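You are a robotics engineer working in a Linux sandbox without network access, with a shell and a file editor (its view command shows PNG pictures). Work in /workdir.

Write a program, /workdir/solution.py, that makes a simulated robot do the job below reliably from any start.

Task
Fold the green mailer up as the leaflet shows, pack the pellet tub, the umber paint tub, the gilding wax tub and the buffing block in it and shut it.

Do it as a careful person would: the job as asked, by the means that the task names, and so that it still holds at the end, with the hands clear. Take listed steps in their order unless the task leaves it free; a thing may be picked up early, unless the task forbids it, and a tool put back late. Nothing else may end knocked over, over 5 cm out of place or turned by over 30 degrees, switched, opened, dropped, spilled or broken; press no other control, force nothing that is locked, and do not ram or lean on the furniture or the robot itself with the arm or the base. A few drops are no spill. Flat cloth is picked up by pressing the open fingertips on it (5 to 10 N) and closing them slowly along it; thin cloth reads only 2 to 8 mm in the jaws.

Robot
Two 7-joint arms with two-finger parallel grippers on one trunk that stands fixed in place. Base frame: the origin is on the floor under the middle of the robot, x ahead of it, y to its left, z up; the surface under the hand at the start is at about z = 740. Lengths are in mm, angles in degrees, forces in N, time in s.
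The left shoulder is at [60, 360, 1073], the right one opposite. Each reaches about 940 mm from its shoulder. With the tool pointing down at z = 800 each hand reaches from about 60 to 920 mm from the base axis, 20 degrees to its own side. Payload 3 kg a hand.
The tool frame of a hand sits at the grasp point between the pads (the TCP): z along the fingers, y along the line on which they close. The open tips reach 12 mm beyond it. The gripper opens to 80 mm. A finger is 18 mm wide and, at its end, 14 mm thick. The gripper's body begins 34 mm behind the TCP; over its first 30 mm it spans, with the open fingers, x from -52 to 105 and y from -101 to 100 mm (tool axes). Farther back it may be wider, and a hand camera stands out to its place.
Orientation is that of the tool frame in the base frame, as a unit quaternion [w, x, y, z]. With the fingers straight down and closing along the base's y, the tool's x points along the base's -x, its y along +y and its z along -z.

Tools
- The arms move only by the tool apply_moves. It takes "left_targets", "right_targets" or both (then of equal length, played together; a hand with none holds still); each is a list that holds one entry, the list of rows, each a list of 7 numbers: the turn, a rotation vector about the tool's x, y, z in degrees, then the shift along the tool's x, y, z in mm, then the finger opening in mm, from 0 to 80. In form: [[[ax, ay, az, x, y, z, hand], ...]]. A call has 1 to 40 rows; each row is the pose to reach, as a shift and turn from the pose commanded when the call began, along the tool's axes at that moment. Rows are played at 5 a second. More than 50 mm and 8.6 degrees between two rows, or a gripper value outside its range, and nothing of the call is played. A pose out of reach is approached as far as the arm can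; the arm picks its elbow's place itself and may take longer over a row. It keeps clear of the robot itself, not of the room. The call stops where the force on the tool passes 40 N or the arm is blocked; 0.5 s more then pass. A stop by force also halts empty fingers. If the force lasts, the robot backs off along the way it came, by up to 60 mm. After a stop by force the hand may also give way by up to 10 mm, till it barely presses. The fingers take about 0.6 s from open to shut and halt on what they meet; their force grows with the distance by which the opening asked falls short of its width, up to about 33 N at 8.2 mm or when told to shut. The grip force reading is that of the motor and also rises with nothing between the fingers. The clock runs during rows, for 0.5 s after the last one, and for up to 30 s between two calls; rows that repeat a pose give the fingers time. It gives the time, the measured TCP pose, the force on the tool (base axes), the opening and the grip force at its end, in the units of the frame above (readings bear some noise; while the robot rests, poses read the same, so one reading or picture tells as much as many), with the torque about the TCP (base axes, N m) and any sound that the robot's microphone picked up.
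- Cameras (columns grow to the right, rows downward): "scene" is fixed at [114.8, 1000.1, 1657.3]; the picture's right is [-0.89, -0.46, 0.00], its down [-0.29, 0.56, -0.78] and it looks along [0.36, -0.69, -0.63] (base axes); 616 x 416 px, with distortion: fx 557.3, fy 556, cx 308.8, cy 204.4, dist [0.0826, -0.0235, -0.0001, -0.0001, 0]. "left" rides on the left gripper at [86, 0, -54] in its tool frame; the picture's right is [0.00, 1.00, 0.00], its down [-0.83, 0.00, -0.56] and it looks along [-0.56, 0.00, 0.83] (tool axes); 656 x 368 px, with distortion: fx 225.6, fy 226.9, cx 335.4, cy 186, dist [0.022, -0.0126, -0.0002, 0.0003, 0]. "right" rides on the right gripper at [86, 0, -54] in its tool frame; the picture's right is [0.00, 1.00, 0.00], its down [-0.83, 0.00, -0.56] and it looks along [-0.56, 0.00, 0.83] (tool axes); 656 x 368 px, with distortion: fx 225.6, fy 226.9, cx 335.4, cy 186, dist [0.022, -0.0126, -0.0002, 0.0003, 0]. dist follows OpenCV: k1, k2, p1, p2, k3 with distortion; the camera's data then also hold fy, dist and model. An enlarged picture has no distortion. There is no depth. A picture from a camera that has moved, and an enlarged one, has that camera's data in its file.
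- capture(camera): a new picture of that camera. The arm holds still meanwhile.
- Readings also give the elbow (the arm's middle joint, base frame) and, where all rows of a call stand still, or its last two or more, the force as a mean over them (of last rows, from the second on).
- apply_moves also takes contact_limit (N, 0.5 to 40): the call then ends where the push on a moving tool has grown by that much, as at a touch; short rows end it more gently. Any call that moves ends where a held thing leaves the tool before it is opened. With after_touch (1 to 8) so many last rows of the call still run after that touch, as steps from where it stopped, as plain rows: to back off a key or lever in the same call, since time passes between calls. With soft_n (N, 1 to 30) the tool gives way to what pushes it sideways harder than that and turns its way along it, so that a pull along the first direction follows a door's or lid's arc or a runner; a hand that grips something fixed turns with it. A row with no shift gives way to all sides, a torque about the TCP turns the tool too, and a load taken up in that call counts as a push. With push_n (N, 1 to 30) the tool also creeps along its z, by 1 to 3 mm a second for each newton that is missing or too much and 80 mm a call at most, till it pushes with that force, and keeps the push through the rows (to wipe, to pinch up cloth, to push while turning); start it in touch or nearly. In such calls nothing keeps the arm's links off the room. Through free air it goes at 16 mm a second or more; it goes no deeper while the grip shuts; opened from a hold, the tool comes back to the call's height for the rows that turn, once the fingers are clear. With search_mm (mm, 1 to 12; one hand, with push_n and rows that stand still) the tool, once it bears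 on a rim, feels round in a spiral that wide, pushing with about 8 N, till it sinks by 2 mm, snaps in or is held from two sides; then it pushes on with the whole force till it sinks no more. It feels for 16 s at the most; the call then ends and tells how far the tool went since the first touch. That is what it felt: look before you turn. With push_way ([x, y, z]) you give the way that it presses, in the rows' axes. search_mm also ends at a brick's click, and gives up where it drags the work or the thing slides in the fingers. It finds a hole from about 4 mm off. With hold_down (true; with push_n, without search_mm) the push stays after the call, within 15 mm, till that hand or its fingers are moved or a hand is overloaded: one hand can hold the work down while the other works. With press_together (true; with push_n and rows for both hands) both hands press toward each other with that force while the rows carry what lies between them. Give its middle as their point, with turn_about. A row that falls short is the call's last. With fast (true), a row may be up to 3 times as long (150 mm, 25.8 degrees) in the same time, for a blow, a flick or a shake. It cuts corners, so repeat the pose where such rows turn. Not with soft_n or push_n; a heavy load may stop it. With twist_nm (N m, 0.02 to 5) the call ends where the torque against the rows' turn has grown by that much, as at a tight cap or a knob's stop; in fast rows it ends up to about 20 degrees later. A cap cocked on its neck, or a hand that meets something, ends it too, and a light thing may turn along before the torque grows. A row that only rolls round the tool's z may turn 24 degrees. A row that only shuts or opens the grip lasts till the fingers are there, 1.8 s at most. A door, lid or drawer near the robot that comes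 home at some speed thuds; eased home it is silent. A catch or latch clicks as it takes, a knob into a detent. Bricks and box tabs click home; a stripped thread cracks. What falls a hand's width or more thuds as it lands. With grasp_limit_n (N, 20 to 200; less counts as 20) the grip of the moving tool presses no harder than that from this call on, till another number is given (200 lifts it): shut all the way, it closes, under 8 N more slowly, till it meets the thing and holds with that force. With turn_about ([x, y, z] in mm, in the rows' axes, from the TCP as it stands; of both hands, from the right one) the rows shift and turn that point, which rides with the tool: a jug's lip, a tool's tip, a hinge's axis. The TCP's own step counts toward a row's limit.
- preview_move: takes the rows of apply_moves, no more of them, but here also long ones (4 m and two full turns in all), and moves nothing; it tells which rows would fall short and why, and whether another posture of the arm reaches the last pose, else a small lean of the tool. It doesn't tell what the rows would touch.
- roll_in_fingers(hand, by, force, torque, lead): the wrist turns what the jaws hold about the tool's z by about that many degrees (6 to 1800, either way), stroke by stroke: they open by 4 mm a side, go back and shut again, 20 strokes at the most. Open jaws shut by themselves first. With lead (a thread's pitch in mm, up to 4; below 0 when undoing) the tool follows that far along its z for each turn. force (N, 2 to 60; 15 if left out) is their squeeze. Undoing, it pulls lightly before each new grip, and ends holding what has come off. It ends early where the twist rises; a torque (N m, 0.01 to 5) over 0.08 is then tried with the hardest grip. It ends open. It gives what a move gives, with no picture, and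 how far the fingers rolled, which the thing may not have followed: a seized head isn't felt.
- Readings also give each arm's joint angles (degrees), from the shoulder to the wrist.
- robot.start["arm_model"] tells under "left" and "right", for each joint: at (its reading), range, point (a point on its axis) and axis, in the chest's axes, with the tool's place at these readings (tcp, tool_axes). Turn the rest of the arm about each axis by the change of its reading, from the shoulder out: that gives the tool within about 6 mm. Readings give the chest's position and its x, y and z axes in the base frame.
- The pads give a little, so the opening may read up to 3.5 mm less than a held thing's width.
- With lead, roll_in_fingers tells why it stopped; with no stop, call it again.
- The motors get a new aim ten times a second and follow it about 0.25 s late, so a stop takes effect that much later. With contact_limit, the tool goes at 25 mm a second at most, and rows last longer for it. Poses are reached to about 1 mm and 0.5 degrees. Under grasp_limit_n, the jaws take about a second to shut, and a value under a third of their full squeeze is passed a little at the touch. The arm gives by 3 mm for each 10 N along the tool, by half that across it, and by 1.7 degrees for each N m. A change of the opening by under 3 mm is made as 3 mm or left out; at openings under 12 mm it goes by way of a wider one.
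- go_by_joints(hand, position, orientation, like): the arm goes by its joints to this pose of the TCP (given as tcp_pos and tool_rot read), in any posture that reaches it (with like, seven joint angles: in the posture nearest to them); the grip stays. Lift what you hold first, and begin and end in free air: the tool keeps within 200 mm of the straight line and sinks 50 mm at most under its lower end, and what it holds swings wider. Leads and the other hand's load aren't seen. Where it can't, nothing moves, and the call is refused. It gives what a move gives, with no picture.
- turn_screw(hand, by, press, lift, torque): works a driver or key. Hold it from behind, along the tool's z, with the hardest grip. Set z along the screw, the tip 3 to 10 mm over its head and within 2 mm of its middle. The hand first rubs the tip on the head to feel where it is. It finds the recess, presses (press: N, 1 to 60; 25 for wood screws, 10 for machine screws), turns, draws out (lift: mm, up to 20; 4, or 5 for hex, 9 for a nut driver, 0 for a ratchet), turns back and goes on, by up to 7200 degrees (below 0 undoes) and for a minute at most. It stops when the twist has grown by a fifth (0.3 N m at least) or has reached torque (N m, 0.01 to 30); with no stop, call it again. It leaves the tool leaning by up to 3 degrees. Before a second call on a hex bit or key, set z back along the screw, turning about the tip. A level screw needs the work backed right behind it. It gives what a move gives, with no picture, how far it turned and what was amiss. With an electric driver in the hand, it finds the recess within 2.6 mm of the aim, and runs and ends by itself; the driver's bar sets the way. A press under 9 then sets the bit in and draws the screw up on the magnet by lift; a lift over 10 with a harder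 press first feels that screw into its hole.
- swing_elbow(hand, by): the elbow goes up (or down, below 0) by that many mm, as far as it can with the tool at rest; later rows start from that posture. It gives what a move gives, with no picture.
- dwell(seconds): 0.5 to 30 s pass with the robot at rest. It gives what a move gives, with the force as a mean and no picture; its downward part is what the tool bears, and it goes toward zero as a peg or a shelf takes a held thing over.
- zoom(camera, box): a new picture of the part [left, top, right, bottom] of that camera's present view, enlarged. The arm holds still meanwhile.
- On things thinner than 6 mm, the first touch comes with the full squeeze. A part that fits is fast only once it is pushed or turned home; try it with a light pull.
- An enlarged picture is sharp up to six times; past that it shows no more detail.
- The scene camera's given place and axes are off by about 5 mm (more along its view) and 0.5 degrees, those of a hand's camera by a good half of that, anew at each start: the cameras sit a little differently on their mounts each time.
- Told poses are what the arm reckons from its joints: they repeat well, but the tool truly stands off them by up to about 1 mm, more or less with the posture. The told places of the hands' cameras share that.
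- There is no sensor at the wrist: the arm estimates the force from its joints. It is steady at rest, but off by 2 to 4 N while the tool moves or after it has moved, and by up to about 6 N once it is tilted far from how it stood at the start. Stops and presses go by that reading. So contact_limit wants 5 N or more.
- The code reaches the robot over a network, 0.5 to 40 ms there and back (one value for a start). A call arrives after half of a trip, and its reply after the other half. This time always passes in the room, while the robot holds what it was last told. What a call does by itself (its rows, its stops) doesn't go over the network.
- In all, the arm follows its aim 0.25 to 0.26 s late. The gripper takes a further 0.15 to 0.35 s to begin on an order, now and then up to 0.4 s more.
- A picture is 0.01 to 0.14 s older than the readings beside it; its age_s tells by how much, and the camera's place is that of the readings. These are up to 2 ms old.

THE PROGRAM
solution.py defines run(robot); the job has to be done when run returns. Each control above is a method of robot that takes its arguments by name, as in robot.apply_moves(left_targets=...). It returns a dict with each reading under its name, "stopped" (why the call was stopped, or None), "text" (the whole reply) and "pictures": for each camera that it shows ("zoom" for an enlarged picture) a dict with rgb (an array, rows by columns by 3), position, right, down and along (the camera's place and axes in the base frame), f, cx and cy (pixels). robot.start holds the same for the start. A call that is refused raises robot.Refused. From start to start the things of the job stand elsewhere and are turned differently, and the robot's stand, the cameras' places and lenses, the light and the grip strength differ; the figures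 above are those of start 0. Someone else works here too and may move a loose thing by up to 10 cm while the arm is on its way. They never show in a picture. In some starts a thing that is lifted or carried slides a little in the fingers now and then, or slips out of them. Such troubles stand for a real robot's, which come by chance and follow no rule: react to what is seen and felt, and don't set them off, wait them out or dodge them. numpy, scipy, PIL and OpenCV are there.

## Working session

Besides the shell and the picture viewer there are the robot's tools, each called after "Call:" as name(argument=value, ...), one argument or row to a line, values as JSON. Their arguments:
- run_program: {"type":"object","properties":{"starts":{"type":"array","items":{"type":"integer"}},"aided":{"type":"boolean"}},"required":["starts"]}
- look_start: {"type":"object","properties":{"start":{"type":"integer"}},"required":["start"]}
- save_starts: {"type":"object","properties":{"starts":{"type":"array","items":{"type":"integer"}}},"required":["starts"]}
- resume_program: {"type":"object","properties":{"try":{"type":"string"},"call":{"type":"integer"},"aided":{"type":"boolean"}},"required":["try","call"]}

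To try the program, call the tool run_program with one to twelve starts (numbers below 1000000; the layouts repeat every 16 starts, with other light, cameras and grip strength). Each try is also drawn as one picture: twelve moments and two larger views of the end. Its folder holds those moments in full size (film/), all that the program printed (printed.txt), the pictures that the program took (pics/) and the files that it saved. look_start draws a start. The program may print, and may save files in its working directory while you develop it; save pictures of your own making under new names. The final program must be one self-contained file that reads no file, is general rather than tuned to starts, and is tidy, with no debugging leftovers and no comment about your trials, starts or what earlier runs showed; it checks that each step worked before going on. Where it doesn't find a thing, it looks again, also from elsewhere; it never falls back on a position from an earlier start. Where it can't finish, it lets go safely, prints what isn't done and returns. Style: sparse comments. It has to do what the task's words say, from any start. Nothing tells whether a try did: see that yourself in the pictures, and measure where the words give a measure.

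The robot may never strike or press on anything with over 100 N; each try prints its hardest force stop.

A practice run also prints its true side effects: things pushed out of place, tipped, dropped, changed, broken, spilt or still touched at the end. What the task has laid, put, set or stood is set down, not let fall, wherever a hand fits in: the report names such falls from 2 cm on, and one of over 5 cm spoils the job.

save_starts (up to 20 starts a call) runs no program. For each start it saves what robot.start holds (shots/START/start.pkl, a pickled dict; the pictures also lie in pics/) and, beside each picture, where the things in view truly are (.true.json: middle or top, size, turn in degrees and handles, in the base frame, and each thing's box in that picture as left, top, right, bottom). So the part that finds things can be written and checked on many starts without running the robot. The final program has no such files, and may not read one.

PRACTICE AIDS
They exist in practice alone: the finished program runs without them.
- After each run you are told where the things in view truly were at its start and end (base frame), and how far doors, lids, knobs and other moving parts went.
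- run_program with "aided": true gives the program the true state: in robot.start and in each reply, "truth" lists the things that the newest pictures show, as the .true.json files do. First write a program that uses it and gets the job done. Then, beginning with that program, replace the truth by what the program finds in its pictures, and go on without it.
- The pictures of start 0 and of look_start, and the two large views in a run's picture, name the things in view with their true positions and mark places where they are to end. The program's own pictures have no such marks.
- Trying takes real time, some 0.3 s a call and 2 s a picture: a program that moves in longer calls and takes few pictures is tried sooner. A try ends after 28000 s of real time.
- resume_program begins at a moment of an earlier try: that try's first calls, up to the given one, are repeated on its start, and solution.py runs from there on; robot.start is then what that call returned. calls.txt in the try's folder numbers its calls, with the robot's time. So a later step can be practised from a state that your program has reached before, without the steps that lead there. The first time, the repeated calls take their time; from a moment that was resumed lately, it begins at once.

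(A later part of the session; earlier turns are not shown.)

```bash
cd /workdir && cat dev2/e_job.py dev2/c_truth.py dev2/z_dev.py dev2/r_resume.py res.py
```

```text
def grid(xs, ys):
    return np.array([(x, y) for x in xs for y in ys], float)


def rectangle(x0, x1, y0, y1):
    return np.array([(x0, y0), (x1, y0), (x1, y1), (x0, y1)], float)


def room(points, outlines):
    """For each point, its distance from the nearest of the convex outlines; below 0 inside."""
    hulls = [cv2.convexHull(np.float32(outline)) for outline in outlines]
    return np.array([min((-cv2.pointPolygonTest(hull, (float(x), float(y)), True) for hull in hulls), default=999.0)
                     for x, y in np.asarray(points)[:, :2]])


def footprint(name, place):
    length, width, _ = THINGS[name]
    if length == width:
        return place[:2, 3] + np.array([way(a) for a in range(0, 360, 30)]) * width / 2
    return apply(place, np.c_[rectangle(-length, length, -width, width) / 2, np.zeros(4)])[:, :2]


def grasp_yaw(name, place, neighbours, tall):
    """The yaw at which the open fingers keep clear of the neighbours and the hand of tall things."""
    length, width, _ = THINGS[name]
    reach = width / 2 + 10
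    fingers = np.c_[grid((-9, 9), (-reach - 14, -reach, reach, reach + 14)), np.zeros(8)]
    body = np.c_[np.r_[grid((-31, 20), np.linspace(-101, 101, 7)), grid((-108, -70, 52), (-17, 17))], np.zeros(20)]

    def merit(yaw):
        hand = flat(*place[:2, 3], yaw)
        free = min(room(apply(hand, fingers), neighbours).min(), room(apply(hand, body), tall).min() - 8)
        return min(free, 14) - abs(yaw) / 60

    along = wrap(heading(place), 180)
    yaws = range(-120, 121, 15) if length == width else [y for y in along + np.array([-180, 0, 180]) if abs(y) < 125]
    return max(yaws, key=merit)


def slide_path(start):
    """Places and angles by which the blank gets from `start` to the frame's origin."""
    middle = np.array([48.0, 0, 0])
    angle, away = heading(start), apply(start, middle) - middle
    count = int(max(abs(angle) / 3, np.linalg.norm(away) / 8)) + 2
    shares = np.linspace(1, 0, count)
    centres = [(middle + away * min(1, s * max(1, abs(angle) / 25)) - turn(Z, s * angle) @ middle)[:2] for s in shares]
    return centres, shares * angle


BOX_OUTLINES = [rectangle(-63, 63, -101, 101), rectangle(50, 75, -137, 137)]
EASY_REACH = 520
# Where each thing is set down in the box, and where it is pushed from there.
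SEATS = {'pellet tub': ((0, 28), (28, 48)), 'umber paint tub': ((-8, -10), (35, 0)),
         'gilding wax tub': ((-26, 38), None), 'buffing block': ((-12, -41), None)}


class Job:
    def __init__(self, robot):
        self.arms = Arms(robot)
        self.eyes = Eyes(robot, self.arms)
        self.folds = self.eyes.folds
        self.clicked = set()

    def attempt(self, what, step, done, tries=3):
        for _ in range(tries):
            if done():
                return
            try:
                step()
            except Snag as snag:
                print('%s: %s' % (what, snag))
                self.arms.back_out()
            self.look()
        if not done():
            raise Unfinished(what)

    def look(self):
        self.arms.both([(stand_by(LEFT), 80)], [(stand_by(RIGHT), 80)])
        self.arms.mark()
        self.eyes.find_mailer()
        self.arms.frame = self.eyes.mailer

    def local(self, place):
        return np.linalg.inv(self.arms.frame) @ place

    def fold(self, side, part):
        return self.folds['%s %s' % (HAND[side], part)]

    def tuck_x(self):
        return self.eyes.point_of('tuck flap', (258, 0, 1.5))[0]

    def look_for_things(self, side):
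        self.arms.go(side, [(at((10, 290, 290), 0, -10, side=side), 80)])
        self.eyes.find_things(side)

    def pick(self, name, tall):
        """Returns the hand that holds the thing just above where it lay."""
        arms, (_, width, height) = self.arms, THINGS[name]
        side = LEFT if self.local(self.eyes.things[name])[1, 3] > 0 else RIGHT
        for _ in range(4):
            place = self.local(self.eyes.things[name])
            others = [footprint(n, self.local(p)) for n, p in self.eyes.things.items() if n != name]
            yaw = grasp_yaw(name, place, others, tall)
            spot = lambda z: at((*place[:2, 3], z), yaw)
            arms.go(side, [(spot(max(arms.tip(side)[2], 110)), width + 20), spot(110)])
            if not self.eyes.refine_thing(name, side):
                raise Snag('the %s is not where it was' % name)
            if np.linalg.norm(self.local(self.eyes.things[name])[:2, 3] - place[:2, 3]) < 12:
                break
        place = self.local(self.eyes.things[name])
        yaw += wrap(heading(place) - yaw, 180) * (name == 'buffing block')
        low = max(place[2, 3] - height / 2 + 12, 3)
        arms.mark()
        arms.go(side, [spot(low + 35)])
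        arms.go(side, [spot(low)], step=9)
        arms.grip(side, 0, grasp_limit_n=20)
        if abs(arms.opening(side) - width) > 6:
            raise Snag('the %s is not between the fingers' % name)
        arms.mark()
        self.carry(side, name, [spot(low + 14)])
        return side

    def carry(self, side, name, path, step=30):
        if self.arms.go(side, path, step=step) or self.arms.opening(side) < THINGS[name][1] - 8:
            self.arms.mark()
            raise Snag('the %s slipped out' % name)

    def swept(self):
        outline = np.c_[BLANK_OUTLINE, np.zeros(len(BLANK_OUTLINE))]
        path = zip(*slide_path(self.local(self.eyes.mailer)))
        back = self.way_back()
        return [np.vstack([apply(flat(*c, a), outline)[:, :2] for c, a in path]), rectangle(218, 284, 80, 275),
                rectangle(-60, back + 60, -224, 224), rectangle(back - 46, back + 30, -338, 338)]

    def way_back(self):
        return max(EASY_REACH - self.eyes.bench[0, 3], 0)

    def in_the_way(self):
        swept = self.swept()
        return [n for n, p in self.eyes.things.items() if room(footprint(n, self.local(p)), swept).min() < 4]

    def move_aside(self, name):
        arms, (length, width, height) = self.arms, THINGS[name]
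        place = self.local(self.eyes.things[name])
        others = [footprint(n, self.local(p)) for n, p in self.eyes.things.items() if n != name]
        radius = np.hypot(length, width) / 2 if length > width else width / 2
        spots = grid(range(-40, 271, 8), np.sign(place[1, 3]) * np.arange(180, 441, 8))
        spots = spots[(room(spots, self.swept()) > radius + 9) & (room(spots, others) > radius + 16)]
        levels = self.eyes.bare_level(apply(arms.frame, np.c_[spots, np.zeros(len(spots))]), radius + 6, name)
        if np.isnan(levels).all():
            raise Unfinished('there is no room to set the %s aside' % name)
        best = np.nanargmin(np.linalg.norm(spots - place[:2, 3], axis=1) + 40 * (levels < -4) + 0 * levels)
        side = self.pick(name, [])
        here, yaw = arms.tip(side), heading(arms.place(side) @ pose(rotation=DOWN))
        blocked = room(np.linspace(here[:2], spots[best], 12), others).min() < radius + 25
        over = 52 if blocked else 26
        self.carry(side, name, [at((*here[:2], over), yaw), at((*spots[best], over), yaw)])
        self.carry(side, name, [at((*spots[best], levels[best] + 12.5), yaw)], step=6)
        arms.grip(side, width + 12)
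        arms.go(side, [at((*spots[best], 110), yaw)])
        arms.mark()

    def clear_the_way(self):
        for side in SIDES:
            self.look_for_things(side)
        for _ in range(8):
            names = self.in_the_way()
            if not names:
                return
            side = LEFT if self.local(self.eyes.things[names[0]])[1, 3] > 0 else RIGHT
            try:
                self.move_aside(names[0])
            except Snag as snag:
                print('clearing the board:', snag)
                self.arms.back_out()
            self.look_for_things(side)

    def blank_is_placed(self):
        start = np.linalg.inv(self.eyes.bench) @ self.eyes.mailer
        return abs(start[0, 3]) < 5 and abs(start[1, 3]) < 15 and abs(heading(start)) < 3

    def place_blank(self):
        self.arms.frame = self.eyes.bench
        start = self.local(self.eyes.mailer)
        self.eyes.correct_height(drag_blank(self.arms, start, *slide_path(start)))

    def fold_side(self, side):
        arms, ears = self.arms, [self.fold(side, end + ' ear') for end in ('front', 'back')]
        held = pinch_front_wall(arms, -side, -60 * side)
        if min(ears) < 55:
            fold_ears(arms, side, self.folds['back wall'])
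        let_go(arms, -side, held)

    def lift_side(self, side):
        held = pinch_front_wall(self.arms, -side, -60 * side)
        raise_side_wall(self.arms, side, held)
        let_go(self.arms, -side, held)

    def lock_side(self, side):
        arms = self.arms
        if self.clicked:
            held = pinch_front_wall(arms, -side, -60 * side)
        else:
            hold_ears(arms)
        roll_side_wall(arms, side, self.fold(side, 'outer wall'))
        arms.heard = ''
        clicked = click_side_wall(arms, side)
        if not clicked:
            if not self.clicked:
                arms.go(LEFT, [(on_ears(57), 51)] * 4)
            clicked = click_side_wall(arms, side)
        arms.go(side, [(at((-2, 95, z), side=side), 30) for z in (22, 95)], step=25)
        arms.mark()
        if self.clicked:
            let_go(arms, -side, held)
        else:
            arms.go(side, [at((-40, 220, 200), -30, side=side)])
            leave_level(arms)
        if clicked:
            self.clicked.add(side)

    def is_packed(self, name):
        x, y, z = self.local(self.eyes.things[name])[:3, 3]
        return abs(x) < 56 and abs(y) < 88 and z < 45

    def pack(self, name):
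        arms, width = self.arms, THINGS[name][1]
        (x, y), pushed = SEATS[name]
        side = self.pick(name, BOX_OUTLINES)
        here, start = arms.tip(side), arms.place(side)
        wide = side * max(abs(here[1]), 290)
        path = [shifted(start, z=55 - here[2]), shifted(start, 0, wide - here[1], 55 - here[2])]
        path += [at((-30, wide, 60)), at((-25, 200 * side, 92)), at((-15, y, 92)), at((x, y, 75)), at((x, y, 34))]
        self.carry(side, name, path)
        self.carry(side, name, [at((x, y, 17))], step=6)
        arms.grip(side, width + 8)
        arms.mark()
        if pushed:
            behind, end = at((x - width / 2 - 12, y, 18)), pushed[0] - 0.445 * width - 9
            arms.go(side, [behind] + [(behind, 0.45 * width)] * 3 + [at((end, pushed[1], 18))], step=12)
            x, y = end - 6, pushed[1]
            arms.go(side, [at((x, y, 18))])
        arms.go(side, [at((x - 2, y, 75)), (at((-15, 0, 115)), 80)])
        arms.mark()
        self.eyes.find_packed(name, side)

    def prepare_lid(self):
        hold_box(self.arms)
        if self.folds['tuck flap'] < 40:
            crease_tuck(self.arms, self.tuck_x())
        lower_lid(self.arms)
        leave_level(self.arms)

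    def lay_out(self):
        self.eyes.survey()
        self.arms.frame = self.eyes.bench
        self.clear_the_way()
        self.look()
        self.attempt('sliding the blank to the table edge', self.place_blank, self.blank_is_placed, 6)

    def fold_box(self):
        arms, folds = self.arms, self.folds
        self.attempt('raising the front wall', lambda: raise_front_wall(arms), lambda: folds['front wall'] > 58)
        self.attempt('raising the back wall', lambda: raise_back_wall(arms, folds['back wall']),
                     lambda: folds['back wall'] > 58)
        place = self.eyes.bench @ pose((self.way_back(), 0, 0))
        self.attempt('sliding the mailer within easy reach', lambda: slide_box(arms, self.local(place)),
                     lambda: max(apart(place, self.eyes.mailer)) < 9)
        for side in SIDES:
            self.attempt('folding the %s ears' % HAND[side], lambda: self.fold_side(side),
                         lambda: min(self.fold(side, 'front ear'), self.fold(side, 'back ear')) > 55)
        for side in (RIGHT, LEFT):
            self.attempt('raising the %s wall' % HAND[side], lambda: self.lift_side(side),
                         lambda: self.fold(side, 'outer wall') > 30)
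            self.attempt('locking the %s wall' % HAND[side], lambda: self.lock_side(side), lambda: side in self.clicked)

    def fill_box(self):
        for side in SIDES:
            self.look_for_things(side)
        self.look()
        for name in THINGS:
            self.attempt('packing the ' + name, lambda: self.pack(name), lambda: self.is_packed(name), 4)

    def close_box(self):
        arms, folds = self.arms, self.folds
        for side in (RIGHT, LEFT):
            self.attempt('folding the %s wing' % HAND[side], lambda: fold_wing(arms, side, self.tuck_x()),
                         lambda: self.fold(side, 'lid wing') > 84)
        self.attempt('folding the tuck flap', self.prepare_lid, lambda: folds['tuck flap'] > 40 and folds['lid'] > 35)
        self.attempt('shutting the lid', lambda: shut_lid(arms), lambda: folds['lid'] > 85)

    def do(self):
        self.lay_out()
        self.fold_box()
        self.fill_box()
        self.close_box()


def run(robot):
    job = Job(robot)
    try:
        job.do()
    except (Snag, Unfinished) as trouble:
        try:
            job.arms.back_out()
        except Snag:
            pass
        print('Not done:', trouble)
    else:
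        print('The mailer is folded, packed and shut.')


THINGS = {'pellet tub': (53, 53, 30), 'umber paint tub': (37, 37, 26), 'gilding wax tub': (37, 37, 22),
          'buffing block': (70, 36, 22)}
_half = [(-117, 95), (-113, 124), (-100, 149), (-54, 222), (54, 222), (208, 136), (283, 70)]
BLANK_OUTLINE = np.array(_half + [(x, -y) for x, y in _half[::-1]], float)
import collections
class Eyes:
    def __init__(s, robot, arms):
        s.robot, s.arms = robot, arms
        s.folds = collections.defaultdict(float); s.things = {}; s.t = {}
        s.take(robot.start)
    def take(s, r):
        _see(r)
        for t in _T.values():
            n = t['name']; s.t[n] = t
            if n == 'green mailer': s.mailer = flat(*t['centre'][:2], t['yaw'] + 90, 749)
            elif n.startswith('green mailer') and 'now' in t: s.folds[n[13:]] = t['now']
            elif n in THINGS: s.things[n] = flat(*t['centre'][:2], t['yaw'], t['centre'][2])
    def shot(s, cam, tag):
        r = s.robot.capture(camera=cam); s.take(r); keep(r, cam, tag, s)
    def survey(s):
        a = s.arms
        a.frame = flat(*apply(s.mailer, (48, 0, 0))[:2], 0, 749)
        for yaw, lean, p in ((0, -10, (-90, 160, 320)), (-90, 0, (-30, 190, 300)), (-140, 0, (50, 190, 240))):
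            a.both(*[[(at(p, yaw, lean, side=side), 80)] for side in SIDES])
            for h in HAND.values(): s.shot(h, 'survey')
        if 'packing board' not in s.t: s.shot('scene', 'survey')
        b = s.t['packing board']
        s.bench = flat(*b['centre'][:2], b['yaw'] + 90, 749) @ pose((-158, 0, 0))
    def find_mailer(s):
        for h in HAND.values(): s.shot(h, 'mailer')
    def find_things(s, side): s.shot(HAND[side], 'things')
    def refine_thing(s, name, side): s.shot(HAND[side], 'hover'); return True
    def find_packed(s, name, side): s.shot(HAND[side], 'packed')
    def correct_height(s, dz): print('height', round(dz, 1))
    def point_of(s, part, p):
        b = 180 - s.folds['back wall']
        return [59 - 58 * way(b)[0] - 141 * way(b - s.folds['lid'])[0]]
    def bare_level(s, P, r, name):
        x, y, _ = apply(np.linalg.inv(s.bench), P).T
        out = np.full(len(P), np.nan)
        out[(abs(y) < 350 - r) & (x > -72 + r)] = 0
        out[(abs(y) > 350 + r) & (x > -97 + r) & ((y > -455 + r) | (x < 90 - r))] = -9
        return out


import inspect, json, os, pickle
_LOG = open('log.txt', 'w'); _N = [0]; _T = {}; _DATA = []
def _ab(n): return ''.join(w[0] for w in n.split()[2:]).upper()
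def _see(r):
    for t in r.get('truth') or []: _T[t['name']] = t
    return {t['name']: t for t in r.get('truth') or []}
def keep(r, cam, tag, eyes):
    _see(r); p = dict(r['pictures'][cam]); p['rgb'] = cv2.imencode('.png', p['rgb'])[1]
    _DATA.append(dict(pic=p, cam=cam, tag=tag, truth=dict(_T), call=_N[0], step=_where(), reply={k: v for k, v in r.items() if k.startswith(('left', 'right', 'time'))}))
def _where():
    f = [x for x in inspect.stack(0) if x.function not in ('_where', '_log', 'keep', 'call', 'send', 'play', 'go', 'both', 'grip', 'dwell', 'shot', '<lambda>', 'carry', 'picture')]
    return '%s:%d' % (f[0].function, f[0].lineno)
class Spy:
    def __init__(s, robot): s.r = robot; s.start = robot.start; s.Refused = robot.Refused; s.prev = {}; s.job = None
    def __getattr__(s, name):
        def call(**kw):
            r = getattr(s.r, name)(**kw); _N[0] += 1
            if name in ('apply_moves', 'dwell') and s.job: s._log(r, kw)
            return r
        return call
    def _log(s, r, kw):
        d = _see(r); a = s.job.arms; a.reply = r; m = d.get('green mailer'); o = '%d %s' % (_N[0], _where())
        if m:
            o += ' M%s y%.0f' % (np.round(apply(np.linalg.inv(a.frame), m['centre'])).astype(int).tolist(), wrap(m['yaw'] + 90 - heading(a.frame))) + (' t%d' % m['tilt'] if m['tilt'] else '')
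        for n, t in sorted(d.items()):
            if 'now' in t and 'mailer' in n and abs(t['now'] - s.prev.get(n, 0)) > 1.5: o += ' %s=%.0f' % (_ab(n), t['now']); s.prev[n] = t['now']
            if n in THINGS and np.abs(np.array(t['centre']) - s.prev.get(n, 0)).max() > 3:
                o += ' %s%s' % (n.split()[-2][:3], np.round(apply(np.linalg.inv(a.frame), t['centre'])).astype(int).tolist()) + ('t%d' % t['tilt'] if t['tilt'] else ''); s.prev[n] = np.array(t['centre'])
        for side in SIDES:
            if HAND[side] + '_targets' in kw or np.linalg.norm(a.force(side)) > 7:
                o += ' %s%sF%sw%.0f' % (HAND[side][0], np.round(a.tip(side)).astype(int).tolist(), np.round(a.force(side)).astype(int).tolist(), a.opening(side))
        x = [l for l in r['text'].split('\n') if l and not l.startswith(('time_s', 'left_', 'right_', 'chest', 'left joints', 'right joints', 'stops so far'))]
        if x: o += '  >> ' + ' | '.join(x).replace(' (the readings are from after the stop)', '').replace('; the commanded pose is now the measured one', '').replace(', approached as far as the arm can', '')[:260]
        _LOG.write(o.replace(', ', ',') + '\n'); _LOG.flush()
def run(robot):
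    spy = Spy(robot); job = Job(spy); spy.job = job
    try:
        DEV(job) if 'DEV' in globals() else job.do()
        print('DONE')
    except (Snag, Unfinished) as trouble:
        print('Not done:', trouble, 'at call', _N[0])
    finally:
        pickle.dump(_DATA, open('data.pkl', 'wb'))


def DEV(job):
    e = job.eyes; e.shot('scene', 'resume'); e.find_mailer(); job.arms.frame = e.mailer
    b = e.t['packing board']; e.bench = flat(*b['centre'][:2], b['yaw'] + 90, 749) @ pose((-158, 0, 0))
    job.clicked = {s for s in SIDES if job.fold(s, 'wall top') > 78 and job.fold(s, 'outer wall') > 80}
    if len(job.clicked) < 2: job.fold_box()
    if job.folds['tuck flap'] < 20 and job.fold(RIGHT, 'lid wing') < 20: job.fill_box()
    job.close_box()
"""res.py run call [file]: build solution.py for a resume, with the truth known at that moment."""
import sys, pickle, glob, subprocess, re
run, call = glob.glob('runs/%s*' % sys.argv[1])[0], int(sys.argv[2])
T = {}
try:
    for d in pickle.load(open(run + '/data.pkl', 'rb')):
        if d['call'] + int(sys.argv[4] if len(sys.argv) > 4 else 0) <= call: T = d['truth']
except FileNotFoundError: pass
open('dev2/q_state.py', 'w').write('\n_T.update(%r)\n' % T)
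subprocess.run(['./mk2.sh', 'dev2/q_state.py', sys.argv[3] if len(sys.argv) > 3 else 'dev2/r_resume.py'])
print(run, len(T))
```

```bash
cd /workdir; ls runs | tail -15; cat dev2/x1.py; cat dev/an.py; cat dev2/probe.py
```

```text
055_start9
056_start9
057_start9
058_start9
059_start9
060_start9
061_start9
062_start9
063_start6
064_start6
065_start1
065_start5
065_start6
065_start9
066_start9

def DEV(job):
    a, e = job.arms, job.eyes; e.find_mailer(); a.frame = e.mailer
    def show(tag):
        _see(a.reply); m = _T['green mailer']
        print(tag, 'FW %.1f' % _T['green mailer front wall']['now'], np.round(apply(np.linalg.inv(a.frame), m['centre']), 1), m['tilt'], *['%s %s' % (np.round(a.tip(s), 1), np.round(a.force(s))) for s in SIDES], a.reply['stopped'] or '')
    hold = lambda z, x=26: at((x, 20, z), 180, 20, part=TOE)
    push = lambda x, z, lean: at((x, -25, z), 0, lean, part=HEEL)
    a.both([(at((20, 60, 150), -130), 80), hold(20)], [(at((-126, -170, 200)), 0)])
    a.go(LEFT, [hold(2), hold(-4.5, 24), hold(-4.5, 24)], step=3)
    a.go(RIGHT, [push(-126, 70, 20), push(-126, 10, 20)])
    a.go(RIGHT, [push(-126, -22, 20), push(-112, -22, 20)], step=8); show('in')
    e.shot('right', 'x'); e.shot('scene', 'x')
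    for x, z, l in ((-109, -22, 20), (-109, -18, 21), (-109, -14, 23), (-109, -10, 25), (-108.5, -7, 26), (-108, -4, 27), (-107, 0, 29), (-106.5, 4, 30), (-106, 8, 32), (-104, 16, 35)):
        a.go(RIGHT, [push(x, z, l)]); show((x, z))
        if z == -10: e.shot('right', 'x')
import sys; sys.path.insert(0,'/workdir/dev')
from lib0 import *
def load(f):
    f=f[:-4] if f.endswith('.png') else f
    d=json.load(open(f+'.json')); d={k:(np.array(v) if isinstance(v,list) else v) for k,v in d.items()}
    d['rgb']=cv2.imread(f+'.png')[:,:,::-1]; return d
def ortho(pic,o,ex,ey,xr,yr,s):
    xs=np.arange(xr[0],xr[1],1/s); ys=np.arange(yr[0],yr[1],1/s)
    X,Y=np.meshgrid(xs,ys); P=np.array(o)+X[...,None]*np.array(ex)+Y[...,None]*np.array(ey)
    uv=project(pic,P.reshape(-1,3)).reshape(*X.shape,2).astype(np.float32)
    return cv2.remap(np.ascontiguousarray(pic['rgb'][:,:,::-1]),uv[...,0],uv[...,1],cv2.INTER_CUBIC)
def grid(im,xr,yr,s,d=10):
    o=im.copy()
    for x in range(int(np.ceil(xr[0]/d))*d,int(xr[1]),d):
        u=int(round((x-xr[0])*s)); cv2.line(o,(u,0),(u,im.shape[0]),(0,0,255),1)
    for y in range(int(np.ceil(yr[0]/d))*d,int(yr[1]),d):
        v=int(round((y-yr[0])*s)); cv2.line(o,(0,v),(im.shape[1],v),(0,0,255),1)
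    o=cv2.addWeighted(o,.25,im,.75,0)
    for x in range(int(np.ceil(xr[0]/d/2))*d*2,int(xr[1]),2*d): cv2.putText(o,str(x),(int((x-xr[0])*s)-10,12),0,.4,(255,0,0),1)
    for y in range(int(np.ceil(yr[0]/d/2))*d*2,int(yr[1]),2*d): cv2.putText(o,str(y),(0,int((y-yr[0])*s)+4),0,.4,(255,0,0),1)
    return o

class Probe(Arms):
    def __init__(s, real, frame):
        s.robot, s.reply, s.frame = real.robot, real.reply, frame
        s.sent = dict(real.sent); s.goal = dict(real.goal); s.trail = []; s.heard = 'click click'; s.all = []
    def measured(s, side): return s.goal[side][0]
    def opening(s, side): return 3.0
    def force(s, side): return np.zeros(3)
    def tip(s, side): return apply(s.place(side), TIP) + (0, 0, 12)
    def dwell(s, t): pass
    def play(s, rows, sides, **o):
        w = _where2()
        s.all += [(r, w) for r in rows]; s.goal = rows[-1]
def _where2():
    f = [x for x in inspect.stack(0) if x.function not in ('_where2', 'play', 'go', 'both', 'grip', '<lambda>')]
    return '%s:%d' % (f[0].function, f[0].lineno)
def thin(rows, start, n=40):
    rows = [({k: (v, 0) for k, v in start.items()}, 's')] + rows
    def err(i):
        e = 0
        for side in SIDES:
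            a, b, c = (rows[k][0][side][0] for k in (i - 1, i, i + 1))
            e += sum(apart(a, b)) + sum(apart(b, c)) - sum(apart(a, c)) + 2 * (apart(a, b)[1] + apart(b, c)[1] - apart(a, c)[1]) + (50 if apart(a, c)[1] > 100 else 0) + .01 * sum(apart(a, c))
        return e
    E = [1e9] + [err(i) for i in range(1, len(rows) - 1)] + [1e9]
    while len(rows) > n + 1:
        i = int(np.argmin(E)); del rows[i], E[i]
        for k in (i - 1, i):
            if 0 < k < len(rows) - 1: E[k] = err(k)
    return rows[1:]
def preview(real, frame, step):
    p = Probe(real, frame); frame[0, 3] and p.both([stand_by(LEFT)], [stand_by(RIGHT)]); step(p)
    rows = thin(p.all, real.sent); t = {}
    for side in SIDES:
        inv = np.linalg.inv(real.sent[side]); L = []
        for r, _ in rows:
            m = inv @ r[side][0]; L.append([float(v) for v in (*Rotation.from_matrix(m[:3, :3]).as_rotvec(degrees=True), *m[:3, 3], 40)])
        t[HAND[side] + '_targets'] = [L]
    try: text = real.robot.preview_move(**t)['text']
    except real.robot.Refused as e: text = 'REFUSED ' + str(e)
    return text, [w for _, w in rows]
```

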